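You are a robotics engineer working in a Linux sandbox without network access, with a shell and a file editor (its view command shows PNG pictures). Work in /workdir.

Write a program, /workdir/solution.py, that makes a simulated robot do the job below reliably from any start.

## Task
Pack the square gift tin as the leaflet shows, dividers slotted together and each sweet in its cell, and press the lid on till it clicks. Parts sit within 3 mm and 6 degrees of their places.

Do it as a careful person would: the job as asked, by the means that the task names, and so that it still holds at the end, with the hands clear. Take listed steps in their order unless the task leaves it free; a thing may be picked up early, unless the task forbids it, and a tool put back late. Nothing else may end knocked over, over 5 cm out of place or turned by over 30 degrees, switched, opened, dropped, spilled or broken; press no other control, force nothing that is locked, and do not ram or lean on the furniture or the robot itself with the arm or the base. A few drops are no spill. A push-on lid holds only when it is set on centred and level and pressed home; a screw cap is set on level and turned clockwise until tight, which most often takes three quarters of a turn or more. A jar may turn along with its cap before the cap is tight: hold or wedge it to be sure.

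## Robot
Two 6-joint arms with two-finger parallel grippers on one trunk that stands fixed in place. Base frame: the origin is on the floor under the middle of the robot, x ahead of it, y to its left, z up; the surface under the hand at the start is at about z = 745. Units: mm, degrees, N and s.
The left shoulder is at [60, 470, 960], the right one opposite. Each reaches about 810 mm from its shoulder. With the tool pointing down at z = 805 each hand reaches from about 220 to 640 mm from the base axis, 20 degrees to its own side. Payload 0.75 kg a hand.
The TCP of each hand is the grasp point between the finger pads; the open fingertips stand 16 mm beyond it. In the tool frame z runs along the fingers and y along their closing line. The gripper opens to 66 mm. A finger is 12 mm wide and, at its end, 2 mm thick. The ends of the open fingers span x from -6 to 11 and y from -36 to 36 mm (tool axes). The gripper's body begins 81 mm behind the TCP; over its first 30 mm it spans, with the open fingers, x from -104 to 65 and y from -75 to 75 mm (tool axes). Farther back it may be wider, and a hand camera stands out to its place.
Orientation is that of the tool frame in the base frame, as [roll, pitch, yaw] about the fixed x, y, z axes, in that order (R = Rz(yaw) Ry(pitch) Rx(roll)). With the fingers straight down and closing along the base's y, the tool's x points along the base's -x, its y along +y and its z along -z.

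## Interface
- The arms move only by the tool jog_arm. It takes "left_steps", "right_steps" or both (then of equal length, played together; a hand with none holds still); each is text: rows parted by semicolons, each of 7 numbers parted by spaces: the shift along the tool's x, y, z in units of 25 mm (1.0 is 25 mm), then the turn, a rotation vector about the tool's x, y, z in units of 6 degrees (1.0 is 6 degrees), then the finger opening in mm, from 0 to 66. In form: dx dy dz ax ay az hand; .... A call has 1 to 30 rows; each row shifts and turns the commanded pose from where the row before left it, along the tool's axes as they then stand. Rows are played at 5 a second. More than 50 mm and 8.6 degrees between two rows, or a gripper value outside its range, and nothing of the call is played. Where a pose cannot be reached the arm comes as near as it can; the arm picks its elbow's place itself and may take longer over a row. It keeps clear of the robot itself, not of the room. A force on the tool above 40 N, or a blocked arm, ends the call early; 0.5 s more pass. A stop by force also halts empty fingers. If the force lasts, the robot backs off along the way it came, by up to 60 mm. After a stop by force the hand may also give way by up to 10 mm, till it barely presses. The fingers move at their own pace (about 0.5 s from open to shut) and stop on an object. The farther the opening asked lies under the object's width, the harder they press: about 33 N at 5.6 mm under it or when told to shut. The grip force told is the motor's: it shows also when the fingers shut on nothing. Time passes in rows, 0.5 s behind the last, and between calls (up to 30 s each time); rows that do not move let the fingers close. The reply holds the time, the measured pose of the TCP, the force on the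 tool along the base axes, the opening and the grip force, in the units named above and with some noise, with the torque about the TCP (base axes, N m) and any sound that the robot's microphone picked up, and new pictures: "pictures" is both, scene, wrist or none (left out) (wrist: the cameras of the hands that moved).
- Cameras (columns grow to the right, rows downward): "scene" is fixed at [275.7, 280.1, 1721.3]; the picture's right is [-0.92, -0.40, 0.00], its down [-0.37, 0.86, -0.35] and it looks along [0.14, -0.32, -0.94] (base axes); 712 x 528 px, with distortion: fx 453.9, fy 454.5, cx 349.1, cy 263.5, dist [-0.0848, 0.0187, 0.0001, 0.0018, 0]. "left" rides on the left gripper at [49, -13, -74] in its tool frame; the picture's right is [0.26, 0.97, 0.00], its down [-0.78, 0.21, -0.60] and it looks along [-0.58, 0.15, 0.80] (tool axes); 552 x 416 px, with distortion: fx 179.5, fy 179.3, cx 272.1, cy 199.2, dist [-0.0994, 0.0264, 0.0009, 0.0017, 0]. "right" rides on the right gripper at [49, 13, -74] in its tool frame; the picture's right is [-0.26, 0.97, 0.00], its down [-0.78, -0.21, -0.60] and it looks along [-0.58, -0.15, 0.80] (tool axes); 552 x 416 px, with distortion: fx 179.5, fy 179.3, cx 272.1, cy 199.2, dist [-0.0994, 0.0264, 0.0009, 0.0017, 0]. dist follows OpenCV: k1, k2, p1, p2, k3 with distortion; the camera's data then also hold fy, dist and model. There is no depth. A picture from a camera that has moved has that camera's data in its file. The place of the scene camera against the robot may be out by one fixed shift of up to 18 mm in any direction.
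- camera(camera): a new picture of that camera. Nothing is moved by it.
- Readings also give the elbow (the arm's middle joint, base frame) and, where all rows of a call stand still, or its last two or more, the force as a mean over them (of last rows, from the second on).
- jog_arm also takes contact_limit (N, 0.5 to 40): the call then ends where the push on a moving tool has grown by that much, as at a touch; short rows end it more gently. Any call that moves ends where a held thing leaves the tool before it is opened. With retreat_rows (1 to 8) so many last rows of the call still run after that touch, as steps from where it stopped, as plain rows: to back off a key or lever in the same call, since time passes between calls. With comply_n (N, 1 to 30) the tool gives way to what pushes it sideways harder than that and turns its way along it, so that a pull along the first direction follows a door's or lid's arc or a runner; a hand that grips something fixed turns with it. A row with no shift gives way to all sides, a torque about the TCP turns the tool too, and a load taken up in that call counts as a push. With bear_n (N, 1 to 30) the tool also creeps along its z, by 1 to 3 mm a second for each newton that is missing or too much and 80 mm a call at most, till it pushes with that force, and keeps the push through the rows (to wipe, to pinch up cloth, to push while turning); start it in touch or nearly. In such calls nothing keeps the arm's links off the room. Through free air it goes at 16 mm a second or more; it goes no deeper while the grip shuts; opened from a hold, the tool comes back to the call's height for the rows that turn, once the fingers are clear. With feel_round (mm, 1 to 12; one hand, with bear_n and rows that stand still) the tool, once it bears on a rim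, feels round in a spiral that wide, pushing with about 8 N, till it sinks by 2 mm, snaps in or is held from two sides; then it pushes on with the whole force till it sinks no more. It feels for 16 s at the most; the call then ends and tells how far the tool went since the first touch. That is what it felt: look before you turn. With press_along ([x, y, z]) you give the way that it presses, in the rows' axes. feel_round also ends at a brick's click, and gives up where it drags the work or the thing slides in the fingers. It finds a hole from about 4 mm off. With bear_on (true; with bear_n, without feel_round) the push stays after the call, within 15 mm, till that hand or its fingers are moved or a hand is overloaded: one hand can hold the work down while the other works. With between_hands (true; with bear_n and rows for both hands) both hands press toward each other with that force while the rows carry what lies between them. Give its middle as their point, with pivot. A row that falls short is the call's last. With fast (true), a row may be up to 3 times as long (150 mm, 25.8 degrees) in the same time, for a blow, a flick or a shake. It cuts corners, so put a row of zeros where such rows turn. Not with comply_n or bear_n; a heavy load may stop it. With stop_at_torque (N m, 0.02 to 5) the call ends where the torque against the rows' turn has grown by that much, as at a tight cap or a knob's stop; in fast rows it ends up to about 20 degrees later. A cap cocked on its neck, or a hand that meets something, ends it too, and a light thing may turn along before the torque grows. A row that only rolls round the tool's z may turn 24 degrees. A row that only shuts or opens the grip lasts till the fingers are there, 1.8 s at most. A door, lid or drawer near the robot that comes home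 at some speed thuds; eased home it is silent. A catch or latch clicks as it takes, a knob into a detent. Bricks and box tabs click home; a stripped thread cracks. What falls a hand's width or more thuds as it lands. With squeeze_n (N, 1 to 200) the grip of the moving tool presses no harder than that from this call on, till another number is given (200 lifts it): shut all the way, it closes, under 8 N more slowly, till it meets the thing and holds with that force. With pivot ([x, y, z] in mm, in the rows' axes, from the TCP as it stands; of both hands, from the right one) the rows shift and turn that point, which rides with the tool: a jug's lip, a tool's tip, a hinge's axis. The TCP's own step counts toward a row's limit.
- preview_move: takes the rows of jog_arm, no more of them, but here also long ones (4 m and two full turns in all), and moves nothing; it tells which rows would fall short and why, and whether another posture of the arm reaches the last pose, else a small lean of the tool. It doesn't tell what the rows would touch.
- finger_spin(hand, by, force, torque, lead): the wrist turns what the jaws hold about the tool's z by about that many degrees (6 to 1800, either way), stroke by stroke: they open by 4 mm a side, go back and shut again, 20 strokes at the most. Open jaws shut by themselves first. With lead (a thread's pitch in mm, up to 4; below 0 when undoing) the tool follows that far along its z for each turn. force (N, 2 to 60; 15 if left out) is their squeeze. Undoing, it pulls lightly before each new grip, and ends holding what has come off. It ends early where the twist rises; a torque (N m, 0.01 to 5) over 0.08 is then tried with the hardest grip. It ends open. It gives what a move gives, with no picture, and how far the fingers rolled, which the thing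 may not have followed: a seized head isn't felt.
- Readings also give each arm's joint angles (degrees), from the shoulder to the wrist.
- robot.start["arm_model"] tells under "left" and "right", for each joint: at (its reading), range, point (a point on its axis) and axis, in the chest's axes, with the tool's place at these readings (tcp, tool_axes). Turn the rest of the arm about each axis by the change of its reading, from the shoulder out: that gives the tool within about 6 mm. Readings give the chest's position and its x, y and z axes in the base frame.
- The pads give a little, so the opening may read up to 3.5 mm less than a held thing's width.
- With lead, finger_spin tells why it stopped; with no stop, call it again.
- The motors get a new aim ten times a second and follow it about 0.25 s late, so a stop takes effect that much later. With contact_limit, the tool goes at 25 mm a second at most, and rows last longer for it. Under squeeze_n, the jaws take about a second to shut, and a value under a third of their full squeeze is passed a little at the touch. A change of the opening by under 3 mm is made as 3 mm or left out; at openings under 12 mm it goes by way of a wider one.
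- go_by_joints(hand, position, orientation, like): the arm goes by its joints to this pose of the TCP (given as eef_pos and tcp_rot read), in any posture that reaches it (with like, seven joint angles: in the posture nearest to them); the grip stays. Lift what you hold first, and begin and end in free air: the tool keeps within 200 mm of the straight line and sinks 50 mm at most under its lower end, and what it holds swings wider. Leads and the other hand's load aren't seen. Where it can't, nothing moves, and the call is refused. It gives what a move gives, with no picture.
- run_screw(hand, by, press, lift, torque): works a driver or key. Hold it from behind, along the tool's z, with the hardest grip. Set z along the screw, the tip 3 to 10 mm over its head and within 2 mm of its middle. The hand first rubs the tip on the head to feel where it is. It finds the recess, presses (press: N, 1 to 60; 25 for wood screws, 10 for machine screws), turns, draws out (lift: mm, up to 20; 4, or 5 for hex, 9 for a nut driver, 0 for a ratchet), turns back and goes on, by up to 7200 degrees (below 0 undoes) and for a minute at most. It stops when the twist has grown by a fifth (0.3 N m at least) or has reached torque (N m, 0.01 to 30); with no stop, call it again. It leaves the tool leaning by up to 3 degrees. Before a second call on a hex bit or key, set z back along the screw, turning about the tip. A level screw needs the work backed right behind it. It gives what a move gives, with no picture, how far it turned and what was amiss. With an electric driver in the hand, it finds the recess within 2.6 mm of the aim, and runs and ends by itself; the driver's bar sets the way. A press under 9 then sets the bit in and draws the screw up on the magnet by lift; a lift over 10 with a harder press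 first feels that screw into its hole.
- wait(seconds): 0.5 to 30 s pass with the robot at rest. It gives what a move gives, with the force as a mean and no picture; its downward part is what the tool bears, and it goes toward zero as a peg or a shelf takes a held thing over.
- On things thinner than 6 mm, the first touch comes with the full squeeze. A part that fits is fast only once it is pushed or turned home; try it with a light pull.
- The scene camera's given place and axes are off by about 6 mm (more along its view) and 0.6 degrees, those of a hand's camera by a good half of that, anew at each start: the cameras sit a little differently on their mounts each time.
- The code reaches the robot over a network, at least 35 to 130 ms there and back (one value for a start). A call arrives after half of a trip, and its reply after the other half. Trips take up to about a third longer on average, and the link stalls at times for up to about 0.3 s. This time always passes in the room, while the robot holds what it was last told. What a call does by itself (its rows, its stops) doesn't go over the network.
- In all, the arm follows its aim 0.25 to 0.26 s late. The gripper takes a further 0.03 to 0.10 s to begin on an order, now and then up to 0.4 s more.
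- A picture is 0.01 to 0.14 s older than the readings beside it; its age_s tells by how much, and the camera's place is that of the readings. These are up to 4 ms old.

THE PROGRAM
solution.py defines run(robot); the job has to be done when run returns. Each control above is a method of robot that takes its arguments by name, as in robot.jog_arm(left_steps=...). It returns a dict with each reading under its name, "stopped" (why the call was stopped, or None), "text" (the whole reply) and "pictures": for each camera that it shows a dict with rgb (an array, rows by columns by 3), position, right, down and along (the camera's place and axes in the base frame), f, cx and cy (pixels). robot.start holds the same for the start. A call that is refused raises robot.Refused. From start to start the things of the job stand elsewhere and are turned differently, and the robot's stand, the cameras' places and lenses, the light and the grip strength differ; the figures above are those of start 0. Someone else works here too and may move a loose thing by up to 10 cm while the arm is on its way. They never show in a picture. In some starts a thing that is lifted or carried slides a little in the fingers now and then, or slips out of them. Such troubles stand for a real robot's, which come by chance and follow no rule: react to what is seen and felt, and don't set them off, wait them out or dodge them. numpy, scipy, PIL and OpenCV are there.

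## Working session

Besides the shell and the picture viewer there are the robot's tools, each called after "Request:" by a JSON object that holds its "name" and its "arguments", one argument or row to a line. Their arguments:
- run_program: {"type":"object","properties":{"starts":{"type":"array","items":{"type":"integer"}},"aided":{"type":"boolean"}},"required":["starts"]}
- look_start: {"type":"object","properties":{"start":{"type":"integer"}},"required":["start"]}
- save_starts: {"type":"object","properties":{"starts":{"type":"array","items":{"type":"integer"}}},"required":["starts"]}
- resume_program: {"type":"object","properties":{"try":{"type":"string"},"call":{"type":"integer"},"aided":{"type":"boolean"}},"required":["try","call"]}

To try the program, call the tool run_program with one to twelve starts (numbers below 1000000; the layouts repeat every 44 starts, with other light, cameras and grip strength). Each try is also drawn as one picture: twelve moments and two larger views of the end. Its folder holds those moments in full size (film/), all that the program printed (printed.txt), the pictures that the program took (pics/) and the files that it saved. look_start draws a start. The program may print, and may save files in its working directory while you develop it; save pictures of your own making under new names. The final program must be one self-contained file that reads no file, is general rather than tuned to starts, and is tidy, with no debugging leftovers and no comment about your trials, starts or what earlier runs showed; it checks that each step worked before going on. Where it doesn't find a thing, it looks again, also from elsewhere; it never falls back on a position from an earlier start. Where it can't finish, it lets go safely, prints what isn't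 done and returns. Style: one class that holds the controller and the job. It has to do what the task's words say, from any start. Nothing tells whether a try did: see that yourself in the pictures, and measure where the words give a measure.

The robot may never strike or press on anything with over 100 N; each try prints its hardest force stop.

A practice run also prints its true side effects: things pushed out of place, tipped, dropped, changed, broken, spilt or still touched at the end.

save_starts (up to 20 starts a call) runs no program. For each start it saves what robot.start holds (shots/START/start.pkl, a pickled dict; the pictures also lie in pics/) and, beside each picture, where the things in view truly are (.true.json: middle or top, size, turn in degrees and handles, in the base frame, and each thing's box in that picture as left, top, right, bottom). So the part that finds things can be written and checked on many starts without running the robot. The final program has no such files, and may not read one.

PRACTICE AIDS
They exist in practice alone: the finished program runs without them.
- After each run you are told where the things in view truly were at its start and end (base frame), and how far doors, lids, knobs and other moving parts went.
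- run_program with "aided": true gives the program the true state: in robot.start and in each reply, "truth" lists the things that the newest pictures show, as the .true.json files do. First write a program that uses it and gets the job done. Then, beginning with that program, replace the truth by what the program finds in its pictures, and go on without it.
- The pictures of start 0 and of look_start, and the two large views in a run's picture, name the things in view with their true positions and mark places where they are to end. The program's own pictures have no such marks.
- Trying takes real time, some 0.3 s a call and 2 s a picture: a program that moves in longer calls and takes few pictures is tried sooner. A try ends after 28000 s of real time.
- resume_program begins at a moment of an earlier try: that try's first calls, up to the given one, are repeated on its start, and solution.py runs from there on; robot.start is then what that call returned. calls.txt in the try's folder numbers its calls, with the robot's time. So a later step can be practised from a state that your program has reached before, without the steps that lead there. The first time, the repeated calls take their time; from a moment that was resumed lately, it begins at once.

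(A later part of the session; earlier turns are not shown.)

```bash
cd /workdir && cat src/a_geo.py src/b_vis.py
```

```text
"""Packs the square gift tin as its leaflet shows and presses the lid on.

The hand cameras first sight the tin from many sides, which calibrates both arms, and the tin is slid
to where both reach all its cells. Things are then found by their colours and measured by fitting their
edges in the pictures: before each grip, in the fingers, and once more in their place.

Poses are 4 x 4 matrices in the base frame (mm), angles are degrees. A thing's own frame has
its origin in the middle of its underside; the tin's x axis runs from guide to guide.
"""
import itertools
import math
from types import SimpleNamespace

import cv2
import numpy as np
from scipy import ndimage
from scipy.optimize import least_squares
from scipy.sparse.csgraph import dijkstra
from scipy.spatial import ConvexHull, KDTree, distance
from scipy.spatial.transform import Rotation

LEFT, RIGHT = "left", "right"
OTHER, SIGN = {LEFT: RIGHT, RIGHT: LEFT}, {LEFT: 1, RIGHT: -1}
TABLE = 745.0
CLEAR = TABLE + 100.0                                       # fingertips this high pass over everything

# The arm: shoulder to elbow, elbow to wrist, wrist to TCP.
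UPPER, FORE, WRIST = 305.85, 300.0, 199.73
SHOULDER = np.array([60.0, 470.0, 960.0])
REACH, NEAREST = 596.0, 245.0                               # shoulder to wrist at most; least x of the TCP
TIP = np.array([3.8, 0.0, 15.7])                            # middle of the fingertips, tool frame
SHOWN_GAP = 30.0                                            # opening at which a camera measures its fingers

# The things.
TIN_IN, TIN_OUT, TIN_FLOOR, TIN_TOP = 90.0, 92.5, 4.0, 54.0
SLOT, CELL, GRID_TOP = 30.0, 60.0, 32.0
SIZE = {"tin": (185.0, 185.0, TIN_TOP), "lid": (192.6, 192.6, 17.0), "card": (179.0, 2.4, 28.0),
        "blondie": (32.0, 32.0, 18.0), "fudge": (29.0, 29.0, 21.0), "snowball": (33.0, 33.0, 32.0)}
SWEETS = ("blondie", "fudge", "snowball")
PERIOD = {"tin": 90, "lid": 90, "card": 180, "blondie": 90, "fudge": 90, "snowball": 15}
FOOT = {"tin": 0.0, "lid": 0.0, "card": 8.0, "blondie": 4.0, "fudge": 4.0, "snowball": 4.0}   # on rack or tray
BALL_RADIUS, FRILL_TOP = 15.5, 16.4
PECAN = (9.0, 6.0, 22.0)                                    # half length, half width, height
CASE_RINGS = (15.3, 15.9), (16.6, 15.9), (12.2, 0.0)        # radius and height: lip inside, outside, foot
LID_PRINT, LID_BEAD, KNOB_TOP, LID_HOME = 83.4, 2.5, 44.0, 40.5


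# ---------------------------------------------------------------------------------- geometry

def shift(x=0.0, y=0.0, z=0.0):
    pose = np.eye(4)
    pose[:3, 3] = x, y, z
    return pose


def turn(axis, angle):
    i, j = {"x": (1, 2), "y": (2, 0), "z": (0, 1)}[axis]
    c, s = math.cos(math.radians(angle)), math.sin(math.radians(angle))
    pose = np.eye(4)
    pose[i, i], pose[i, j], pose[j, i], pose[j, j] = c, -s, s, c
    return pose


def twist(vector):
    """The pose made of a shift and a rotation vector."""
    pose = shift(*vector[:3])
    pose[:3, :3] = Rotation.from_rotvec(vector[3:], degrees=True).as_matrix()
    return pose


def untwist(pose):
    return np.r_[pose[:3, 3], Rotation.from_matrix(pose[:3, :3]).as_rotvec(degrees=True)]


def inverse(pose):
    return np.linalg.inv(pose)


def carry(pose, points):
    return np.asarray(points, float) @ pose[:3, :3].T + pose[:3, 3]


def yaw_of(pose):
    return math.degrees(math.atan2(pose[1, 0], pose[0, 0]))


def tilt_of(pose):
    return math.degrees(math.acos(np.clip(pose[2, 2], -1, 1)))


def level(pose, z=None):
    """The same place and heading without any tilt."""
    return shift(pose[0, 3], pose[1, 3], pose[2, 3] if z is None else z) @ turn("z", yaw_of(pose))


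def apart(a, b):
    """Distance between two poses as seen from above."""
    return math.hypot(*(a[:2, 3] - b[:2, 3]))


def wrap(angle, period=360.0):
    return (angle + period / 2) % period - period / 2


def turned_like(pose, model, period):
    """Of the poses that a symmetric thing cannot tell apart, the one nearest to the model."""
    return pose @ turn("z", period * round(yaw_of(inverse(pose) @ model) / period))


def blend(a, b, part):
    step = untwist(inverse(a) @ b)
    return a @ twist(step * part)


def pointing_down(yaw, lean):
    """The tool with its fingertips at the origin; its camera faces yaw, its fingers lean that way."""
    return turn("z", yaw) @ turn("y", 180 - lean) @ shift(*-TIP)


def shoulder(side):
    return SHOULDER * (1, SIGN[side], 1)


def bearing(side, point):
    """The direction from the shoulder to a point, as seen from above."""
    x, y = point[:2] - shoulder(side)[:2]
    return math.degrees(math.atan2(y, x))


def tool_pose(side, q):
    return (shift(*shoulder(side)) @ turn("z", q[0]) @ turn("y", q[1]) @ shift(z=UPPER) @ turn("y", q[2])
            @ shift(z=FORE) @ turn("z", q[3]) @ turn("y", q[4]) @ turn("z", q[5]) @ shift(z=WRIST))


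def joints_for(side, pose):
    """Elbow-up joint angles for a tool pose; a pose beyond reach gives a straight elbow."""
    x, y, z = pose[:3, 3] - WRIST * pose[:3, 2] - shoulder(side)
    bend = math.acos(np.clip((x * x + y * y + z * z - UPPER ** 2 - FORE ** 2) / (2 * UPPER * FORE), -1, 1))
    lift = math.atan2(math.hypot(x, y), z) - math.atan2(FORE * math.sin(bend), UPPER + FORE * math.cos(bend))
    waist, lift, bend = np.degrees([math.atan2(y, x), lift, bend])
    rest = (turn("z", waist) @ turn("y", lift + bend)).T @ pose
    wrist = [math.atan2(rest[1, 2], rest[0, 2]), math.acos(np.clip(rest[2, 2], -1, 1)),
             math.atan2(rest[2, 1], -rest[2, 0])]
    return np.r_[waist, lift, bend, np.degrees(wrist)]


def sag(q):
    """How far the arm's weight draws each joint past its aim."""
    upper, fore, hand = np.sin(np.radians(np.cumsum(q[[1, 2, 4]])))
    return np.array([0, 0.79 * upper + 0.61 * fore + 0.32 * hand, 0.51 * fore - 0.13 * hand, 0, 0.08 * hand, 0])


def friction(q):
    """How far each joint trails its aim while it moves."""
    return np.array([0.11, 0.11 + 0.64 * abs(sag(q)[1]), 0.33, 0.16, 0.13, 0.12])


def box(low, high):
    """A convex solid as rows (normal, offset); it is where all of them are negative."""
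    return np.r_[np.c_[np.eye(3), -np.array(high, float)], np.c_[-np.eye(3), np.array(low, float)]]


def placed(solid, pose):
    return solid @ inverse(pose)


def body(kind, margin=0.0):
    x, y, z = SIZE[kind]
    return box((-x / 2 - margin, -y / 2 - margin, -margin), (x / 2 + margin, y / 2 + margin, z + margin))


def corners(*sections):
    """The corners of rectangles given as (x from, x to, y from, y to, z)."""
    return np.array([(x, y, s[4]) for s in sections for x in s[:2] for y in s[2:4]], float)


def hull(sections):
    return np.unique(ConvexHull(corners(*sections)).equations.round(6), axis=0)


FINGER = [hull([(-3.5, 11, -1.5, 3, 17.5), (-22, 21, 2, 26, -36), (-28, 21, 3, 28, -50)]),
          hull([(10, 22, 3, 28, -33), (10, 27.5, 3, 28, -39), (10, 29, 3, 29, -48), (10, 26, 3, 30, -57)]),
          hull([(-28, 21, 3, 29, -48), (-28, 21, 3, 29, -82)])]
PALM = box((-104, -75, -200), (30, 75, -78))
TIN_WALLS = [placed(box((TIN_IN, -TIN_OUT, 0), (TIN_OUT, TIN_OUT, TIN_TOP)), turn("z", 90 * k)) for k in range(4)]
RACK = box((-67, -30, -8), (67, 30, 7))


def finger_frames(tool, gap):
    return [tool @ np.diag([1.0, sign, 1, 1]) @ shift(y=gap / 2) for sign in (1, -1)]


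def gripper(tool, gap):
    return [placed(part, frame) for frame in finger_frames(tool, gap) for part in FINGER] + [placed(PALM, tool)]


def blocked(eye, points, solids, near=0.0, far=0.995):
    """Which sight lines meet a solid between near and far (the point itself lies at 1)."""
    hit = np.zeros(len(points), bool)
    for solid in solids:
        rate = (points - eye) @ solid[:, :3].T + 1e-9
        cross = -(solid[:, :3] @ eye + solid[:, 3]) / rate
        hit |= (np.where(rate < 0, cross, near).max(1, initial=near)
                < np.where(rate > 0, cross, far).min(1, initial=far))
    return hit


# ------------------------------------------------------------------------------------ vision

def project(view, points):
    local = (points - view.pose[:3, 3]) @ view.pose[:3, :3]
    depth = np.maximum(local[..., 2], 1e-3)
    x, y = np.clip(local[..., 0] / depth, -9, 9), np.clip(local[..., 1] / depth, -9, 9)
    k1, k2, p1, p2, k3 = view.dist
    r = x * x + y * y
    gain = 1 + np.polyval([k3, k2, k1, 0], np.minimum(r, view.field))
    bent = np.stack([x * gain + 2 * p1 * x * y + p2 * (r + 2 * x * x),
                     y * gain + 2 * p2 * x * y + p1 * (r + 2 * y * y)], -1)
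    return bent * view.focal + view.centre


def in_picture(view, pixels, border=3):
    return np.all((pixels > border) & (pixels < np.array(view.rgb.shape[1::-1]) - 1 - border), -1)


def sample(image, pixels):
    return cv2.remap(image, pixels.astype(np.float32), None, cv2.INTER_LINEAR, borderMode=cv2.BORDER_REPLICATE)


def make_view(picture):
    pose = shift(*picture["position"])
    pose[:3, :3] = Rotation.from_matrix(np.array([picture[k] for k in ("right", "down", "along")]).T).as_matrix()
    focal = np.array([picture["f"], picture.get("fy", picture["f"])])
    centre = np.array([picture["cx"], picture["cy"]]) - 0.5
    return SimpleNamespace(rgb=np.asarray(picture["rgb"], np.float32), pose=pose, focal=focal, centre=centre,
                           dist=picture.get("dist", np.zeros(5)), field=1.6 * np.sum((centre / focal) ** 2),
                           side=None, hands=[])


def ramp(value, low, high):
    return np.clip((value - low) / (high - low), 0, 1)


def colour(name, rgb):
    """How surely (0 to 1) each pixel has the named colour."""
    r, g, b = np.moveaxis(rgb / (rgb.max(-1, keepdims=True) + 12), -1, 0)
    if name == "green":
        return ramp(g - np.maximum(r, b) + 0.07 * ramp(rgb[..., 1], 60, 25) * ramp(g - b, 0.15, 0.3), 0.03, 0.14)
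    if name == "red":
        return ramp(r - g - np.abs(g - b), 0.22, 0.42)
    if name == "orange":
        return ramp(rgb @ np.float32([1, -0.5, -0.65]), 22, 90)
    return ramp(g - b, 0.05, 0.14) * ramp(2 * g - r - b, -0.12, -0.04) * ramp(r - g, -0.05, -0.01)


# Each kind of edge: the colour mix that rises outward across it, the colour that must end there,
# and the rise that counts as a clear edge.
EDGE_KINDS = {"rim": ((1, -2, 1), None, 24), "floor": ((0.5, 0, -1), None, 12), "red": ((-1, 2, -1), None, 40),
              "frill": ((1, -1, 0), None, 14), "case": ((0, 1, 0), None, 40), "any": ((1, 1, 1), None, 30),
              "dark": ((0.3, 0.4, 0.3), None, 40), "pecan": ((-0.7, -0.3, 0.8), None, 20),
              "green": ((0.8, 0, 0.2), "green", 24), "orange": ((-1, 0.5, 0.65), "orange", 26),
              "brown": ((-0.3, 1, 0.1), None, 32), "shade": ((-0.5, -0.5, 0), None, 24)}


def edge(kind, start, end, outward, spacing=4.0):
    """Points along a straight edge, with its direction and a step toward its outer side."""
    start, end = np.array(start, float), np.array(end, float)
    length = np.linalg.norm(end - start)
    count = max(1, round(length / spacing))
    points = start + np.outer((np.arange(count) + 0.5) / count, end - start)
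    return kind, points, np.tile((end - start) / length, (count, 1)), np.tile(np.array(outward, float), (count, 1))


def outline(kind, size, eye, spacing=(2, 2, 2.5), bevel=2.4):
    """The edges of a box that part it from its background as seen from the eye."""
    half = np.array(size) / 2
    middle = np.array([0, 0, half[2]])
    edges = []
    for along, sa, sb in itertools.product(range(3), (1, -1), (1, -1)):
        axis, a, b = np.roll(np.eye(3), -along, 0) * [[1], [sa], [sb]]
        at = middle + (a + b) * half
        if ((eye - at) @ a > 0) != ((eye - at) @ b > 0) and half[along] > 2:
            outward = np.cross(axis, eye - at)
            outward *= np.sign(outward @ (a + b)) / np.linalg.norm(outward)
            at = at + bevel * (outward - a - b)
            run = axis * (half - bevel - 1)
            edges.append(edge(kind, at - run, at + run, outward, spacing[along]))
    return edges


def square(edges_of_side, eye):
    """The edges of one side of a square thing, repeated on all four."""
    edges = []
    for k in range(4):
        quarter = turn("z", 90 * k)[:3, :3]
        edges += [(kind, *(part @ quarter.T for part in parts)) for kind, *parts in edges_of_side(eye @ quarter)]
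    return edges


def tin_edges(eye):
    def side(eye):
        band = (1.95, 0, -13 if eye[0] - TIN_OUT > 0.02 * (eye[2] - TIN_TOP) else 0)
        edges = [edge("rim", (91.2, -86, TIN_TOP), (91.2, 86, TIN_TOP), band)]
        for a, b in ((-86, -38), (-22, 22), (38, 86)):
            kind, points, along, outward = edge("floor", (TIN_IN, a, TIN_FLOOR), (TIN_IN, b, TIN_FLOOR), (1, 0, 0))
            mouth = points + (eye - points) * (TIN_TOP - TIN_FLOOR) / (eye[2] - TIN_FLOOR)
            seen = np.abs(mouth[:, :2]).max(1) < TIN_IN - 5
            edges.append((kind, points[seen], along[seen], outward[seen]))
        return edges
    return square(side, eye)


def lid_edges(eye):
    half, top = SIZE["lid"][0] / 2, SIZE["lid"][2]

    def side(eye):
        z = LID_BEAD if eye[0] > half else top
        return [edge("rim", (LID_PRINT, -80, top), (LID_PRINT, 80, top), (half - LID_PRINT, 0, 0)),
                edge("red", (half, -86, z), (half, 86, z), (1, 0, 0))]
    return square(side, eye)


def circle(count):
    angle = np.linspace(0, 2 * math.pi, count, endpoint=False)
    return np.c_[np.cos(angle), np.sin(angle), 0 * angle]


def ball_edge(eye):
    """The outline of a snowball where it stands out of its case."""
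    sight, outward = eye - (0, 0, FRILL_TOP), circle(36)
    frame, sine = Rotation.align_vectors([sight], [(0, 0, 1)])[0], BALL_RADIUS / np.linalg.norm(sight)
    normal = frame.apply(outward * math.sqrt(1 - sine ** 2) + (0, 0, sine))
    far, along = normal[:, 2] > 0.3, frame.apply(np.cross((0, 0, 1), outward))
    return "any", normal[far] * BALL_RADIUS + (0, 0, FRILL_TOP), along[far], normal[far]


def snowball_edges(eye):
    """Where the red paper case meets the ball, the outline of the case, and that of the ball over it."""
    outward = circle(36)
    inner, top, foot = (outward * radius + (0, 0, z) for radius, z in CASE_RINGS)
    facing = np.sum((eye - top) * outward, 1) / (eye - top)[:, 2]
    outer = np.where(facing[:, None] > 0.3, foot, top)
    near, along = facing > -0.3, np.cross((0, 0, 1), outward)
    return [("frill", inner[near], along[near], outward[near]), ("case", outer[near], along[near], outward[near]),
            ball_edge(eye)]


def fudge_edges(eye):
    """Its outline, and that of the oval pecan, which lies along its x axis."""
    ring = circle(30)
    outward = ring / PECAN / np.linalg.norm(ring / PECAN, axis=1, keepdims=True)
    pecan = "pecan", (ring + (0, 0, 1)) * PECAN, np.cross((0, 0, 1), outward), outward
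    return outline("brown", SIZE["fudge"], eye) + [pecan]


def blondie_edges(eye):
    """Its outline, and the top edges of the sides that face the eye, as these may lie in deep shade."""
    top = edge("shade", (15.9, -13.5, 16.7), (15.9, 13.5, 16.7), (1, 0, 0), 1.6)
< truncated lines 359-364 >
...0, -1, 0.5), 1.3),
           edge("dark", (-3.3, 0.57, 10), (-14.5, 3.68, -21), (-0.3, -1, 0), 4)]
    return [(kind, (points + (0, SHOWN_GAP / 2, 0)) * flip, along * flip, outward * flip)
            for kind, points, along, outward in one for flip in ((1, 1, 1), (1, -1, 1))]


EDGES = {"tin": tin_edges, "lid": lid_edges, "card": lambda eye: outline("green", SIZE["card"], eye, (4, 4, 2), 0),
         "snowball": snowball_edges, "fudge": fudge_edges, "blondie": blondie_edges, "fingers": finger_edges,
         "covered blondie": lambda eye: outline("brown", SIZE["blondie"], eye)}


def edge_strength(kind, profiles, width):
    """How clearly an edge shows at each half pixel of each profile; 1 is a clear edge."""
    mix, inside, clear = EDGE_KINDS[kind]
    signal = (100 * np.log(profiles + 20) if kind in ("frill", "case", "pecan") else profiles) @ np.float32(mix) / clear
    strength = 4 * ndimage.gaussian_filter1d(signal, 1.2, axis=1, order=1)
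    if kind == "any":
        strength = 4 * np.linalg.norm(ndimage.gaussian_filter1d(profiles, 1.2, axis=1, order=1), axis=2) / clear
    if kind == "rim":
        ridge = -10 * ndimage.gaussian_filter1d(signal, 2, axis=1, order=2)
        strength = np.where(width[:, None] < 2.6, ridge, strength)
    if inside:
        member = colour(inside, profiles)
        ends = ndimage.maximum_filter1d(np.roll(member, 3, 1), 3, axis=1) - np.roll(member, -4, 1)
        strength *= ramp(ndimage.maximum_filter1d(ends, 3, axis=1), 0.1, 0.5)
    return strength


def visible_edges(view, kind, pose, solids=(), alike=()):
    """The edge points of a thing that no solid hides and that lie on no like-coloured one, by kind of edge.

    Each has its pixel, the edge's direction and outward normal there, the width of the band
    outside it, and its motion along the normal per unit of the thing's own twist.
    """
    eye = view.pose[:3, 3]
    edges = sorted(EDGES[kind](carry(inverse(pose), eye)), key=lambda e: e[0])
    for name, group in itertools.groupby(edges, key=lambda e: e[0]):
        points, along, outward = (np.concatenate(part) for part in list(zip(*group))[1:])
        world = carry(pose, points)
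        pixels = project(view, world)
        seen = in_picture(view, pixels) & ~blocked(eye, world, [*view.hands, *solids])
        seen &= ~blocked(eye, world, alike, 0, 9)
        if seen.any():
            points, along, outward, pixels = points[seen], along[seen], outward[seen], pixels[seen]
            flow = np.stack([project(view, carry(pose, points + 0.1 * axis)) - pixels for axis in np.eye(3)], -1) * 10
            tangent = np.einsum("nij,nj->ni", flow, along)
            tangent /= np.linalg.norm(tangent, axis=1, keepdims=True) + 1e-9
            normal = tangent[:, ::-1] * (1, -1)
            width = np.einsum("ni,nij,nj->n", normal, flow, outward)
            normal *= np.where(width < 0, -1, 1)[:, None]
            pull = np.einsum("ni,nij->nj", normal, flow)
            yield SimpleNamespace(name=name, pixels=pixels, tangent=tangent, normal=normal, width=np.abs(width),
                                  motion=np.c_[pull, np.radians(np.cross(points, pull))])


def search_edges(view, kind, pose, radius, solids, alike):
    """Looks across each visible edge point, up to radius pixels either way.

    Gives the strengths found, each point's motion, where on its profile the edge is expected, and
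    whether that edge shows in any light.
    """
    steps = np.arange(-2 * radius - 8, 2 * radius + 9) / 2
    found = [(np.zeros((0, len(steps) - 14)), np.zeros((0, 6)), np.zeros(0), np.zeros(0, bool))]
    for part in visible_edges(view, kind, pose, solids, alike):
        line = part.pixels[:, None] + part.normal[:, None] * steps[:, None]
        profiles = np.mean([sample(view.rgb, line + k * part.tangent[:, None]) for k in (-1.5, -0.5, 0.5, 1.5)], 0)
        found.append((edge_strength(part.name, profiles, part.width)[:, 7:-7], part.motion,
                      np.where((part.name == "rim") & (part.width < 2.6), part.width / 2, 0),
                      np.full(len(line), part.name not in ("floor", "shade"))))
    return [np.concatenate(part) for part in zip(*found)]


def vote(strength, motion, mean, spread):
    """The twist that lays most edge points on an edge, by a narrowing random search."""
    random = np.random.default_rng(0)
    middle = strength.shape[1] // 2
    votes = np.pad(ramp(strength, 0.25, 1), ((0, 0), (1, 1)))
    tries = mean + random.normal(size=(4000, 6)) * spread
    for blur in np.geomspace(max(middle / 6, 2), 2, 6):
        smooth = ndimage.gaussian_filter1d(ndimage.maximum_filter1d(votes, int(blur) | 1, axis=1), blur / 1.5, axis=1)
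        smooth[:, [0, -1]] = 0
        index = np.clip(np.rint(2 * tries @ motion.T).astype(int) + middle + 1, 0, votes.shape[1] - 1)
        score = smooth[np.arange(len(motion)), index].sum(1) - 0.3 * np.sum(((tries - mean) / spread) ** 2, 1)
        best = tries[np.argsort(-score)[:60]]
        a, b, c = random.integers(60, size=(3, 1500))
        tries = np.r_[best, best[a // 2] + 0.45 * (best[b] - best[c])]
    return best[0]


def nearest_peaks(strength, expected, radius):
    """Offset (pixels) and weight of the edge on each profile that is clearest and nearest."""
    before, here, after = strength[:, :-2], strength[:, 1:-1], strength[:, 2:]
    place = (np.arange(here.shape[1]) - here.shape[1] // 2) / 2 - expected[:, None]
    merit = np.where((here >= before) & (here > after), here, 0) / (1 + (place / radius) ** 2)
    at = np.arange(len(here)), merit.argmax(1)
    curve = np.minimum(before[at] - 2 * here[at] + after[at], -1e-6)
    offset = place[at] + np.clip((before[at] - after[at]) / curve, -1, 1) / 4
    return offset, ramp(here[at], 0.3, 1) * (merit[at] > 0)


def fit(kind, guess, views, spread, radius=6, solids=(), alike=()):
    """Refines a thing's pose on its edges. Spread is the guess's doubt in the thing's own axes.

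    The result holds the pose, how many edge points agree with it, their share of those that
    should show, and the pose's information matrix.
    """
    spread = np.array(spread, float)
    result = SimpleNamespace(pose=guess, count=0.0, share=0.0, information=np.zeros((6, 6)))
    for span in [r for r in (radius, radius // 3) if r > 4] + [4, 2, 2]:
        found = [search_edges(view, kind, result.pose, span, solids, alike) for view in views]
        strength, motion, expected, sure = (np.concatenate(part) for part in zip(*found))
        if len(motion) < 6:
            result.count = result.share = 0.0
            break
        back = untwist(inverse(result.pose) @ guess)
        if span > 4:
            result.pose = result.pose @ twist(vote(strength, motion, back, spread))
            continue
        offset, clear = nearest_peaks(strength, expected, span)
        step = np.zeros(6)
        for scale in np.geomspace(span / 2, 0.4, 5):
            weight = clear / (1 + ((motion @ step - offset) / scale) ** 2) / 0.7 ** 2
            result.information = motion.T @ (motion * weight[:, None])
            step = np.linalg.solve(result.information + np.diag(spread ** -2),
                                   motion.T @ (weight * offset) + back / spread ** 2)
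        result.pose = result.pose @ twist(step)
        agree = (clear > 0.15) & (np.abs(motion @ step - offset) < 0.9)
        result.count, result.share = float(agree.sum()), max(agree.mean(), agree[sure].sum() / max(sure.sum(), 30))
    return result


# What each thing looks like from above: the height to look at, the score that is worth a closer look,
# and zones (feature, weight, from, to) given as distances outside its footprint.
LOOKS = {"tin": (TIN_TOP, 0.1, [("rim", 0.7, -4, 4), ("cream", 0.3, -22, -5), ("cream", -0.4, 6, 16),
                                ("rim", -1.0, -93, -9), ("red", -1.5, -10, -4)]),
         "lid": (17, 0.4, [("red", 0.8, -10, -1), ("red", -0.8, 6, 16), ("rim", 0.5, -96, -14)]),
         "card": (22, 0.35, [("green", 1, -2, 1.5), ("green", -0.7, 12, 22), ("red", -1, -2, 20)]),
         "fudge": (16, 0.55, [("dark", 1, -8, -1), ("dark", -1, 8, 14)]),
         "blondie": (13, 0.5, [("orange", 1, -16, -1), ("orange", -1, 7, 13)]),
         "snowball": (FRILL_TOP, 0.25, [("line", 1, -2, 2), ("line", -1, -17, -7), ("line", -0.5, 9, 14),
                                        ("dark", -2, -17, -5), ("orange", -2, -17, 0)])}


def features(view, pixels, pitch):
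    """Maps (0 to 1) of what marks the things, on a level plane whose points show at these pixels."""
    smooth = cv2.GaussianBlur(view.rgb, (0, 0), 0.6)
    redness = smooth @ np.float32([1, -2, 1]) / (cv2.dilate(smooth[..., 0], np.ones((5, 5))) + 40)
    thin = cv2.morphologyEx(np.maximum(redness, -0.03), cv2.MORPH_TOPHAT, np.ones((9, 9)))
    rgb = sample(view.rgb, pixels)
    r, g, b = np.moveaxis(rgb / (cv2.medianBlur(np.uint8(rgb), int(80 / pitch) | 1) + np.float32(8)), -1, 0)
    line = cv2.morphologyEx(g, cv2.MORPH_BLACKHAT, cv2.getStructuringElement(cv2.MORPH_ELLIPSE, (7, 7)))
    maps = {name: colour(name, rgb) for name in ("green", "red", "cream")}
    maps.update(rim=sample(cv2.dilate(ramp(thin, 0.06, 0.16), np.ones((2, 2))), pixels), line=ramp(line, 0.04, 0.16),
                dark=ramp(g, 0.8, 0.62) * ramp(g - b, 0.22, 0.12), orange=ramp(g - b, 0.08, 0.18) * ramp(r, 0.4, 0.55))
    return maps


def find(kind, view, area, count=1, solids=()):
    """The likeliest places of a kind of thing within an area (x from, x to, y from, y to), best first."""
    height, least, zones = LOOKS[kind]
    length, width, _ = SIZE[kind]
    pitch = 3.0 if width > 100 else 1.5
    foot = TABLE + FOOT[kind]
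    extent = math.ceil((math.hypot(length, width) / 2 + 22) / pitch)
    xs, ys = (np.arange(low - extent * pitch, high + extent * pitch, pitch) for low, high in (area[:2], area[2:]))
    plane = np.stack(np.meshgrid(xs, ys, [foot + height], indexing="ij"), -1)[:, :, 0]
    pixels = project(view, plane)
    free = ~blocked(view.pose[:3, 3], plane[::3, ::3].reshape(-1, 3), [*view.hands, *solids])
    free = np.kron(free.reshape(plane[::3, ::3].shape[:2]), np.ones((3, 3)))[:len(xs), :len(ys)]
    seen = in_picture(view, pixels) * free
    maps = {name: np.float32(feature * seen) for name, feature in features(view, pixels, pitch).items()}
    grid = np.stack(np.meshgrid(*[np.arange(-extent, extent + 1) * pitch] * 2, indexing="ij"), -1)
    best, heading = np.full(seen.shape, -9.0), np.zeros(seen.shape)
    for yaw in range(0, PERIOD[kind], 3 if length > 100 else 15):
        local = np.abs(grid @ turn("z", yaw)[:2, :2])
        outside = np.hypot(*local.T) - length / 2 if kind == "snowball" else (local - (length / 2, width / 2)).max(-1)
        kernels = {}
        for name, weight, low, high in zones:
            zone = (outside >= low) & (outside <= high)
            kernels[name] = kernels.get(name, 0) + weight * zone / zone.sum()
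        score = sum(cv2.filter2D(maps[name], -1, np.float32(kernel)) for name, kernel in kernels.items())
        heading[score > best] = yaw
        best = np.maximum(best, score)
    best, heading, plane = (part[extent:-extent, extent:-extent] for part in (best, heading, plane))
    places = []
    while len(places) < count and best.max() > least:
        at = np.unravel_index(best.argmax(), best.shape)
        places.append((best[at], shift(*plane[at][:2], foot) @ turn("z", heading[at])))
        best[overlaps(kind, places[-1][1], plane)] = -9
    return places


def overlaps(kind, pose, points):
    """Whether a thing of the same kind at these points would be the one at this pose."""
    local = np.abs(carry(inverse(pose), points))
    return (local[..., 0] < 0.85 * SIZE[kind][0]) & (local[..., 1] < max(0.85 * SIZE[kind][1], 24))


def marks(view, pose, points, step, solids=()):
    """Colours at those points of a thing that show, and on both sides of each, one step away."""
    world = carry(pose, np.array(points, float) + np.multiply.outer((0, 1, -1), step)[:, None])
    pixels = project(view, world)
    hidden = blocked(view.pose[:3, 3], world.reshape(-1, 3), [*view.hands, *solids]).reshape(3, -1)
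    return np.log(sample(view.rgb, pixels) + 20)[:, np.all(in_picture(view, pixels) & ~hidden, 0)]


def guide_evidence(view, tin):
    """Above zero where the dark guides show on the walls that this pose of the tin puts them on."""
    points = list(itertools.product((-86, 86), (-33, -27, 27, 33), (12, 18, 24, 30)))
    here, *beside = marks(view, tin, points, (0, 19, 0), [placed(wall, tin) for wall in TIN_WALLS])[..., 1]
    return float(np.sum(np.clip(np.min(beside, 0) - here, 0, 0.4) - 0.15))


def notches(view, card):
    """How much a divider's top edge differs at the slots from the edge beside them."""
    found = []
    for slot in (-SLOT, SLOT):
        points = list(itertools.product(slot + np.arange(-3, 4), [0], (25, 28)))
        here, before, after = marks(view, card, points, (9, 0, 0))
        if len(here) == len(points):
            change = np.linalg.norm(here - (before + after) / 2, axis=1) - np.linalg.norm(before - after, axis=1) / 2
            found.append(np.sort(change)[-4:].mean())
    return min(found, default=0.0)


def pecan_evidence(view, fudge, solids):
    """Above zero where the oval pecan lies along the x axis of this pose of the fudge."""
    points = list(itertools.product((-1, 0, 1), (-1, 0, 1), PECAN[2:]))
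    along, across = (marks(view, fudge, points, step, solids)[1:] @ EDGE_KINDS["pecan"][0]
                     for step in np.eye(3)[:2] * np.mean(PECAN[:2]))
    return across.mean() - along.mean() if along.size and across.size else 0.0


def lengthwise(views, card, alike):
    """How far along its x axis a divider's green lies from where this pose has it."""
    world = carry(card, [(x, 0, 26.5) for x in range(-129, 130)])
    green, shifts = np.zeros(len(world)), np.arange(-40, 41)
    for view in views:
        eye, pixels = view.pose[:3, 3], project(view, world)
        seen = in_picture(view, pixels) & ~blocked(eye, world, view.hands) & ~blocked(eye, world, alike, 0, 9)
        green += seen * (colour("green", sample(view.rgb, pixels[None])[0]) - 0.4)
    return shifts[np.argmax(np.convolve(green, np.ones(179), "valid") - 0.1 * np.abs(shifts))]


def table_edge(view, known):
    """The x of the table's front edge, which is known to lie before that x."""
    xs = np.arange(known + 12, 130, -2.0)
    plane = np.stack(np.meshgrid(xs, np.arange(-160, 161, 8.0), [TABLE], indexing="ij"), -1)[:, :, 0]
    pixels = project(view, plane)
    seen = in_picture(view, pixels) & ~blocked(view.pose[:3, 3], plane.reshape(-1, 3), view.hands).reshape(len(xs), -1)
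    blue = np.log(sample(view.rgb, pixels)[..., 2] + 20)
    for row in range(6, len(xs)):
        both = seen[row] & seen[row - 6]
        if both.sum() < 8 or np.mean(blue[row - 6, both] - blue[row, both] > 0.25) > 0.7:
            return xs[row]
    return known
```

```bash
cd /workdir && sed -n 148,162p src/b_vis.py && cat src/c_plan.py src/d_ctl.py
```

```text
def blondie_edges(eye):
    """Its outline, and the top edges of the sides that face the eye, as these may lie in deep shade."""
    top = edge("shade", (15.9, -13.5, 16.7), (15.9, 13.5, 16.7), (1, 0, 0), 1.6)
    return outline("orange", SIZE["blondie"], eye) + square(lambda eye: [top] * int(eye[0] > 24), eye)


def finger_edges(eye):
    one = [edge("dark", (9.6, 2.2, 12.1), (13.5, 11.1, -7.5), (0.5, 1, 0.5), 2.5),
           edge("dark", (7.6, 0, 15.67), (-0.3, 0, 15.67), (0, -1, 0.5), 1.3),
           edge("dark", (-3.3, 0.57, 10), (-14.5, 3.68, -21), (-0.3, -1, 0), 4)]
    return [(kind, (points + (0, SHOWN_GAP / 2, 0)) * flip, along * flip, outward * flip)
            for kind, points, along, outward in one for flip in ((1, 1, 1), (1, -1, 1))]



# ---------------------------------------------------------------------------------- planning

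# How each thing is held: height of the hold over its foot, how far the fingertips reach beyond the
# hold, its width there, how much wider the fingers come down, and the squeeze (soft food dents from 7 N on).
HOLDS = {"tin": SimpleNamespace(height=38.0, depth=0.0, width=2.5, room=16.0, squeeze=200),
         "lid": SimpleNamespace(height=36.0, depth=9.0, width=27.0, room=16.0, squeeze=200),
         "card": SimpleNamespace(height=14.0, depth=0.0, width=2.4, room=16.0, squeeze=200),
         "blondie": SimpleNamespace(height=9.5, depth=0.0, width=32.0, room=10.0, squeeze=3),
         "fudge": SimpleNamespace(height=13.0, depth=0.0, width=29.0, room=10.0, squeeze=3),
         "snowball": SimpleNamespace(height=16.0, depth=4.0, width=32.0, room=11.0, squeeze=3)}
LET_GO = 4.0                        # by so much the fingers open in a cell
HOVER = TABLE + TIN_TOP + 16.0      # a carried thing's foot stays this high
FINGER_ENDS = corners((-1.3, 8.9, 0, 0.6, 15.7)), corners((-15.9, 17, 4.1, 19.1, -25))
HAND_BODY = corners((-28, 28, -75, 75, -81), (-104, 65, -26, 26, -81), (45, 60, -25, 25, -68),
                    (-112, 40, -26, 26, -145), (-45, 45, -45, 45, -220))
HAND = np.r_[HAND_BODY, corners((-6, 11, -20, 20, 16))]
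DIRECTIONS = np.array([(turn("z", around) @ turn("y", slant))[:3, 2]
                       for around in range(0, 360, 15) for slant in range(30, 151, 20)])


def clearance(points, others):
    """The width of the gap between two convex clouds of points."""
    return ((points @ DIRECTIONS.T).min(0) - (others @ DIRECTIONS.T).max(0)).max()


def reachable(side, pose):
    wrist = pose[:3, 3] - WRIST * pose[:3, 2]
    if not 230 < np.linalg.norm(wrist - shoulder(side)) < REACH or pose[0, 3] < NEAREST:
        return False
    q = joints_for(side, pose)
    return abs(q[3]) < 95 and 16 < q[4] < 118 and abs(q[5]) < 155


def within_reach(side, pose, bend=22):
    """The pose, leaned outward about the fingertips as far as it takes to keep the elbow so far bent."""
    tip = carry(pose, TIP)
    pivot = shift(*tip) @ turn("z", bearing(side, tip))
    for lean in range(0, 40, 2):
        leaned = pivot @ turn("y", -lean) @ inverse(pivot) @ pose
        if joints_for(side, leaned)[2] > bend:
            break
    return leaned


def lookout(side, x, y, way):
    """A tool pose whose camera sees that spot of the table from so far, clear of the fingers."""
    outward = bearing(side, (x, y))
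    for lean in range(-4, 60, 4):
        pose = shift(x, y, TABLE) @ turn("z", outward) @ turn("y", 180 - lean) @ shift(0.14 * way - 49, 0, 74 - way)
        pose = shift(z=max(0, CLEAR - carry(pose, TIP)[2])) @ pose
        if reachable(side, pose):
            return pose
    return None


def viewpoints(side, camera, mount, things, other=None):
    """Tool poses from which the shut hand's camera measures these things well, best first.

    Each thing is (kind, pose, doubt, solids that hide it, solids that look like it). The poses
    keep clear of the leaflet and of the other hand, if that is given as a cloud of points.
    """
    random = np.random.default_rng(1)
    middle = things[0][1][:3, 3] * (1, 1, 0) + (0, 0, TABLE + TIN_TOP)
    found = []
    for _ in range(9000):
        swing, lean, spin, way, across, up = random.uniform((-70, 0, -150, 160, -42, 12), (70, 44, 150, 330, 42, 40))
        tool = turn("z", bearing(side, middle) + swing) @ turn("y", 180 - lean) @ turn("z", spin)
        sight = tool @ mount @ turn("x", up) @ turn("y", across)
        tool = shift(*middle - carry(sight, (0, 0, way))) @ tool
        hand = carry(tool, HAND)
        if hand[:, 2].min() < CLEAR or hand[:, 0].max() > max(590, middle[0] + 130) or not reachable(side, tool):
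            continue
        if other is not None and (clearance(hand, other) < 45 or SIGN[side] * (hand - other.mean(0))[:, 1].mean() < 60):
            continue
        view = SimpleNamespace(**{**vars(camera), "pose": tool @ mount, "hands": gripper(tool, 0)})
        worth = 0.0
        for kind, pose, doubt, solids, alike in things:
            edges = visible_edges(view, kind, pose, solids, alike)
            motion = np.concatenate([np.zeros((1, 6))] + [part.motion for part in edges])
            worth += np.linalg.slogdet(motion.T @ motion + np.diag(1 / np.square(doubt)))[1] + 2 * math.log(len(motion))
        found.append((worth, tool))
        if len(found) == 300:
            break
    if not found:
        raise RuntimeError(f"the {side} hand has no place to look from")
    return [tool for _, tool in sorted(found, key=lambda item: -item[0])]


def varied(side, poses, count, known):
    """Picks the poses whose joint angles differ most from each other and from the known ones."""
    joints = np.array([joints_for(side, pose) for pose in poses])
    weights, chosen, known = (2, 1, 1, 1, 1, 0.5), [], list(known)
    for _ in range(count):
        index = distance.cdist(joints * weights, np.array(known) * weights).min(1).argmax() if known else 0
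        known.append(joints[index])
        chosen.append(poses[index])
    return chosen


def fingers_at(tool, gap, z):
    """The corners (x, y) of the fingers at a height."""
    low, high = (np.concatenate([carry(frame, end) for frame in finger_frames(tool, gap)]) for end in FINGER_ENDS)
    return (low + (high - low) * ((z - low[:, 2:]) / (high - low)[:, 2:]))[:, :2]


def finger_room(tool, gap):
    """Least distance of the fingers from the rim and from the dividers, which give a little; in the tin's frame."""
    cell = CELL * np.round(carry(tool, TIP)[:2] / CELL)
    return min(TIN_IN - np.abs(fingers_at(tool, gap, TIN_TOP)).max(),
               SLOT - np.abs(fingers_at(tool, gap, GRID_TOP) - cell).max())


def cover(kind):
    """How far the fingertips reach down over a thing that they hold."""
    return (KNOB_TOP if kind == "lid" else SIZE[kind][2]) - HOLDS[kind].height + HOLDS[kind].depth


def grips(kind):
    """Ways to hold a thing: a cost, and the tool's pose in the thing's frame."""
    hold = HOLDS[kind]
    spots = {"tin": [((x / 40) ** 2, shift(x, y)) for x in (-50, -25, 0, 25, 50) for y in (-91.2, 91.2)],
             "lid": [(0, turn("z", yaw)) for yaw in range(0, 90, 15)],
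             "card": [(0, shift()), (15, shift(-48))]}.get(kind, [(0, shift())])
    for (cost, spot), lean in itertools.product(spots, range(-20, 33 if kind == "card" else 41, 4)):
        yield cost + (lean / 10) ** 2, spot @ shift(z=hold.height) @ pointing_down(0, lean) @ shift(z=hold.depth)


def inside(pose, tin, height=math.inf):
    """Whether a pose lies within the tin's walls and under that height."""
    return np.all(np.abs(carry(inverse(tin), pose[:3, 3])) < (TIN_IN, TIN_IN, height))


def in_cell(kind, pose, tin):
    return kind in SWEETS and inside(pose, tin)


def stances(kind, pose, tin):
    """The turns in which a symmetric thing may be taken or put; in a cell it may be tipped off the wall."""
    rolls = (0, -3, 3, -6, 6) if in_cell(kind, pose, tin) and apart(pose, tin) > SLOT else (0,)
    return [SimpleNamespace(angle=angle, cost=(roll / 6) ** 2, pose=turn("z", angle) @ tipped(kind, roll))
            for angle in range(0, 360, PERIOD[kind]) for roll in rolls]


def tipped(kind, roll):
    """A thing rolled about its middle and raised to stand on its lower edge."""
    _, width, height = np.divide(SIZE[kind], 2)
    return shift(z=height + width * abs(math.sin(math.radians(roll)))) @ turn("x", roll) @ shift(z=-height)


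def strain(side, kind, pose, grip, tin):
    """What it costs a hand to hold a thing at this pose, infinite where it cannot."""
    tool = pose @ grip
    if not (reachable(side, tool) and reachable(side, shift(z=max(20, HOVER - pose[2, 3])) @ tool)):
        return math.inf
    near_tin = apart(pose, tin) < 230 and kind != "lid"
    if carry(tool, HAND_BODY)[:, 2].min() < TABLE + (TIN_TOP + 4 if near_tin else 30):
        return math.inf
    q = joints_for(side, tool)
    cost = (q[5] / 110) ** 4 + (q[3] / 70) ** 2 + 4 * (30 / q[2]) ** 3 + 8 / q[4]
    if in_cell(kind, pose, tin):
        room = finger_room(inverse(tin) @ tool, HOLDS[kind].width + LET_GO)
        cost += math.inf if room < -2.5 else 0.6 * max(0, 4 - room) ** 2
    return cost


def plan(side, kind, source, target, tin):
    """The easiest way for a hand to take a thing from one pose to another; its cost is infinite if there is none.

    The tin has to end in the very heading asked for, and the fudge should, for its pecan's sake.
    """
    takes, puts = stances(kind, source, tin), stances(kind, target, tin)
    change = np.subtract.outer([take.angle for take in takes], [put.angle for put in puts])
    fine = np.where(change % {"tin": 360, "fudge": 180}.get(kind, 1), math.inf if kind == "tin" else 40, 0)
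    best = SimpleNamespace(cost=math.inf)
    for cost, grip in sorted(grips(kind), key=lambda item: item[0]):
        if cost > best.cost:
            break
        first = [take.cost + strain(side, kind, source @ take.pose, grip, tin) for take in takes]
        if min(first) == math.inf:
            continue
        last = [put.cost + strain(side, kind, target @ put.pose, grip, tin) for put in puts]
        costs = cost + np.add.outer(first, last) + fine
        if costs.min() < best.cost:
            i, j = np.unravel_index(costs.argmin(), costs.shape)
            best = SimpleNamespace(side=side, cost=costs.min(), grip=grip, take=takes[i].pose, put=puts[j].pose)
    return best


def route(kind, source, place, tin, empty_cells):
    """The first leg of the easiest way to a place in the tin: direct, or to an empty cell for a new grip."""
    def leg(side, start, stop):
        return SimpleNamespace(**vars(plan(side, kind, start, tin @ stop, tin)), stop=stop)

    ways = [leg(side, source, place) for side in OTHER]
    if kind in SWEETS and min(way.cost for way in ways) > 13:
        for cell, angle in itertools.product(empty_cells, (0, 90) if kind == "fudge" else (0,)):
            way = leg(RIGHT, source, cell @ turn("z", angle))
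            way.cost += 6 + min(leg(side, tin @ way.stop, place).cost for side in OTHER)
            ways.append(way)
    return min(ways, key=lambda way: way.cost)


def border(pose, length, width):
    """Points all round a rectangle."""
    x, y = np.linspace(-length / 2, length / 2, 20), np.linspace(-width / 2, width / 2, 20)
    return carry(pose, [(a, b, 0) for a, b in [*itertools.product(x, y[[0, -1]]), *itertools.product(x[[0, -1]], y)]])


def slides(tin, first, obstacles, edge_x):
    """Ways to slide the tin round the obstacles, each as its waypoints; those whose end serves both arms best first.

    The leaflet stands behind the tin's first place, so the tin goes aside from there only as it comes nearer.
    """
    def lack_of_room(pose):
        sides = np.abs(carry(inverse(pose), obstacles)[:, :2]).max(1).min(initial=500) - TIN_OUT
        nearer, aside = (np.linspace(first[:2, 3], tin[:2, 3], 5) - pose[:2, 3]).T
        return max(0, 14 - sides, max(edge_x, NEAREST) + 72 - pose[0, 3], min(0.3 * abs(aside) - 0.5 * nearer) - 8)

    def cost(pose):
        left, right = (math.hypot(*(pose[:3, 3] - shoulder(side))[:2]) for side in (LEFT, RIGHT))
        overhang = edge_x - carry(pose, corners((-TIN_OUT, TIN_OUT, -TIN_OUT, TIN_OUT, 0)))[:, 0].min()
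        return ((max(0, left - 560) / 16) ** 2 + (max(0, right - 520) / 36) ** 2 + max(0, overhang + 5) / 8
                + (wrap(yaw_of(pose), 90) / 20) ** 2)

    def waypoints(path):
        direct = [blend(path[0], path[-1], part) for part in np.linspace(0, 1, len(path))]
        if sum(map(lack_of_room, direct)) < sum(map(lack_of_room, path)) + 3:
            return path[-1:]
        return waypoints(path[:len(path) // 2 + 1]) + waypoints(path[len(path) // 2:])

    flat, square_up = level(tin, TABLE), -wrap(yaw_of(tin), 90)
    grid = KDTree(list(itertools.product(range(-260, 101, 10), range(-200, 201, 10), range(0, 51, 10))))
    spots = [shift(x, y) @ flat @ turn("z", square_up * part / 50) for x, y, part in grid.data]
    lacks, start = np.array([lack_of_room(spot) for spot in spots]), grid.query((0, 0, 0))[1]
    steps = grid.sparse_distance_matrix(grid, 18).multiply(np.exp(lacks / 4) / 150)
    efforts, before = dijkstra(steps, indices=start, return_predecessors=True)
    for end in np.argsort(efforts + lacks + [cost(spot) for spot in spots]):
        path = [end]
        while path[0] != start:
            path.insert(0, before[path[0]])
        yield waypoints([spots[index] for index in path])


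def explain(sightings, mounts):
    """The joint offsets, camera mounts and places of the tin that agree best with the sightings.

    A sighting holds what one hand's camera saw of its own fingers (stay None) or of the tin during
    one of its stays at one place. Those that the others contradict are left out.
    """
    places = {seen.stay: level(seen.pose, TABLE) for seen in sightings if seen.stay is not None}
    doubt = np.array([1, 1, 1, 2.5, 2.5, 2.5, 3.5, 3.5, 3.5, 0.35, 0.35, 0.35])
    used = list(sightings)

    def model(x):
        hands = dict(zip(mounts, x[:24].reshape(2, 12) * doubt))
        return SimpleNamespace(used=used, offset={side: part[:6] for side, part in hands.items()},
                               mount={side: mounts[side] @ twist(part[6:]) for side, part in hands.items()},
                               tin={stay: places[stay] @ shift(a, b) @ turn("z", c)
                                    for stay, (a, b, c) in zip(places, x[24:].reshape(-1, 3))})

    def errors(x):
        now, parts = model(x), [x[:24], x[24:] / 100]
        for seen in used:
            pose = now.mount[seen.side] @ seen.from_camera
            if seen.stay is not None:
                pose = inverse(now.tin[seen.stay]) @ tool_pose(seen.side, seen.joints + now.offset[seen.side]) @ pose
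            parts.append(seen.weight @ untwist(pose))
        return np.concatenate(parts)

    while True:
        solution = least_squares(errors, np.zeros(24 + 3 * len(places)), method="lm", ftol=1e-4)
        misfits = np.sum(solution.fun[len(solution.x):].reshape(-1, 6) ** 2, 1)
        if misfits.max(initial=0) < 45:
            return model(solution.x)
        del used[misfits.argmax()]


# ----------------------------------------------------------------------------------- the job

# The leaflet's steps: what goes in, and its places in the tin.
LEAFLET = [("card", [shift(0, y, TIN_FLOOR) for y in (SLOT, -SLOT)]),
           ("card", [shift(x, 0, TIN_FLOOR) @ turn("z", 90) for x in (SLOT, -SLOT)]),
           ("blondie", [shift(z=TIN_FLOOR)]),
           ("blondie", [shift(z=TIN_FLOOR + SIZE["blondie"][2])]),
           ("fudge", [shift(x, y, TIN_FLOOR) for x in (CELL, -CELL) for y in (CELL, -CELL)]),
           ("snowball", [shift(x, y, TIN_FLOOR) for x, y in ((CELL, 0), (0, CELL), (-CELL, 0), (0, -CELL))]),
           ("lid", [shift(z=LID_HOME)])]
STEPS = [(kind, place) for kind, places in LEAFLET for place in places]
LIMITS = 2.0, 2.2, 2.5              # how far off its place a thing may be at its first check, and at later ones

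# Spots (x, y, distance) from which each hand looks over its half of the table.
SURVEY = {LEFT: [(400, 300, 330), (620, 300, 380), (300, 340, 330), (420, 170, 280), (420, 440, 280), (290, 220, 280),
                 (290, 440, 280), (520, 380, 300), (620, 120, 340), (700, 450, 340)],
          RIGHT: [(470, -250, 360), (340, -260, 300), (400, -130, 280), (540, -170, 280), (560, -340, 280),
                  (430, -380, 280), (300, -380, 280), (290, -130, 280), (640, -200, 280)]}


def loose_thing(kind, pose, merit=1.0, notched=0.0):
    """A thing that is still to be moved: how well it was seen and, of a divider, how clearly its slots face up."""
    return SimpleNamespace(kind=kind, pose=pose, merit=merit, notched=notched, inspected=False)


class TinPacker:
    """Drives both arms, keeps track of the things on the table and does the job."""

    def __init__(self, robot):
        self.robot, self.reply = robot, robot.start
        self.arms = {}
        for side in (LEFT, RIGHT):
            read, camera = self.read(side), make_view(robot.camera(camera=side)["pictures"][side])
            mount = inverse(read) @ camera.pose
            self.arms[side] = SimpleNamespace(aim=read, goal=read, lost_aim=True, opening=min(self.gap(side), 66),
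                                              trim=np.zeros(6), offset=np.zeros(6), camera=camera,
                                              given_mount=mount, mount=mount, load=None, hold=None, source=None)
        self.sightings, self.stay, self.model = [], 0, None
        self.tin, self.tin_lost, self.spot = None, True, None
        self.tray, self.vacant, self.obstacles, self.edge = None, None, None, 240.0
        self.loose, self.packed, self.way = [], [], None
        self.heard = ""

    # ------------------------------------------------------------------------------ the arms

    def read(self, side):
        pose = shift(*self.reply[side + "_eef_pos"])
        pose[:3, :3] = Rotation.from_euler("xyz", self.reply[side + "_tcp_rot"], degrees=True).as_matrix()
        return pose

    def gap(self, side):
        return float(self.reply[side + "_finger_gap"])

    def joints(self, side):
        return joints_for(side, self.read(side)) + self.arms[side].offset

    def tool(self, side):
        """Where the tool truly is, as far as the calibration knows."""
        return tool_pose(side, self.joints(side))

    def command(self, side, q, lead=0.0):
        """The pose to ask for so that the arm comes to rest at the true joint angles q."""
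        arm = self.arms[side]
        return tool_pose(side, q - arm.offset - sag(q) + arm.trim + lead)

    def jump(self, side, pose):
        """Goes to a pose in free air by an absolute order, after which the arm's aim is known."""
        arm = self.arms[side]
        aim = self.command(side, joints_for(side, pose))
        angles = Rotation.from_matrix(aim[:3, :3]).as_euler("xyz", degrees=True)
        self.reply = self.robot.go_by_joints(hand=side, position=aim[:3, 3].tolist(), orientation=angles.tolist())
        arm.aim, arm.goal, arm.lost_aim = aim, pose, False

    def play(self, side, aims, **options):
        """Plays commanded poses as rows; raises if the robot ends the call early."""
        arm = self.arms[side]
        for first in range(0, len(aims), 30):
            rows = []
            for aim in aims[first:first + 30]:
                step = untwist(inverse(arm.aim) @ aim) / (25, 25, 25, 6, 6, 6)
                rows.append(" ".join(f"{value:.5f}" for value in (*step, arm.opening)))
                arm.aim = aim
            self.reply = self.robot.jog_arm(**{side + "_steps": "; ".join(rows)}, **options)
            self.heard += str(self.reply.get("heard", ""))
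            reason = self.reply["stopped"] or next((key for key in self.reply if "out of reach" in key), None)
            if reason:
                arm.aim, arm.goal, arm.lost_aim = self.command(side, self.joints(side)), self.tool(side), True
                raise RuntimeError(f"the {side} arm's move ended early ({reason})")

    def move(self, side, pose, step=20.0, straight=True, learn=0.12):
        """Moves the fingertips along a line (or by the joints, at an even height), leading the friction."""
        arm = self.arms[side]
        start, end = self.joints(side), joints_for(side, pose)
        if end[2] < 12:
            raise RuntimeError(f"the {side} arm does not reach that far")
        first, last = carry(self.tool(side), TIP), carry(pose, TIP)
        for count in itertools.count(1):
            path = [tool_pose(side, q) for q in np.linspace(start, end, count + 1)]
            path = [shift(*(tip - carry(way, TIP)) * (straight, straight, 1)) @ way
                    for way, tip in zip(path, np.linspace(first, last, count + 1))]
            steps = np.array([untwist(inverse(a) @ b) for a, b in zip(path, path[1:])]).reshape(-1, 2, 3)
            if np.all(np.linalg.norm(steps, axis=2) < (step, min(6.0, step / 3))) or count > 150:
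                break
        path = [joints_for(side, way) for way in path]
        aims, lead = [], np.zeros(6)
        for before, q in zip(path, path[1:]):
            lead = np.clip(lead + 8 * (q - before), -friction(q), friction(q))
            aims.append(self.command(side, q, lead))
        slack = np.linalg.norm(untwist(inverse(arm.aim) @ aims[0]).reshape(2, 3), axis=1)
        parts = math.ceil(max(slack / (48, 8.4)))
        aims = [blend(arm.aim, aims[0], k / parts) for k in range(1, parts)] + aims
        self.play(side, aims + [aims[-1]] * 2 + [self.command(side, end)])
        arm.goal = pose
        arm.trim = np.clip(arm.trim + learn * np.clip(end - self.joints(side), -1, 1), -2, 2)

    def miss(self, side):
        """How far the fingertips are from their goal, along the base axes."""
        return carry(self.tool(side), TIP) - carry(self.arms[side].goal, TIP)

    def settle(self, side, pose, within=1.0, step=20.0):
        """Moves to a pose and corrects until the fingertips are there."""
        for attempt in range(8):
            self.move(side, pose, step, learn=0.3 if attempt else 0.12)
            if np.linalg.norm(self.miss(side) * (1, 1, 0.5)) < within + 0.06 * attempt:
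                return

    def travel(self, side, pose):
        """Goes to a pose over everything on the table."""
        here = self.tool(side)
        rise, drop = (CLEAR - carry(end, TIP)[2] for end in (here, pose))
        if rise > 5:
            self.move(side, within_reach(side, shift(z=rise) @ here))
        if self.arms[side].lost_aim:
            self.jump(side, self.tool(side))
        self.move(side, within_reach(side, shift(z=drop) @ pose) if drop > 5 else pose, 36, straight=False)
        if drop > 5:
            self.move(side, pose)

    def set_fingers(self, side, opening):
        """Opens or shuts the fingers, no harder than what they hold can bear."""
        arm = self.arms[side]
        if opening != arm.opening:
            arm.opening = float(np.clip(opening, 0, 66))
            squeeze = HOLDS[arm.load].squeeze if arm.load else 200
            self.play(side, [arm.aim] * (3 if squeeze == 200 else 7), squeeze_n=squeeze)

    def look(self, camera):
        """A new picture, placed by the calibration and with the hands marked as things in the way."""
        view = make_view(self.robot.camera(camera=camera)["pictures"][camera])
        if camera in self.arms:
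            view.side, view.joints, view.tool = camera, joints_for(camera, self.read(camera)), self.tool(camera)
            view.pose = view.tool @ self.arms[camera].mount
        view.hands = [solid for side in self.arms for solid in gripper(self.tool(side), self.gap(side))]
        return view
```

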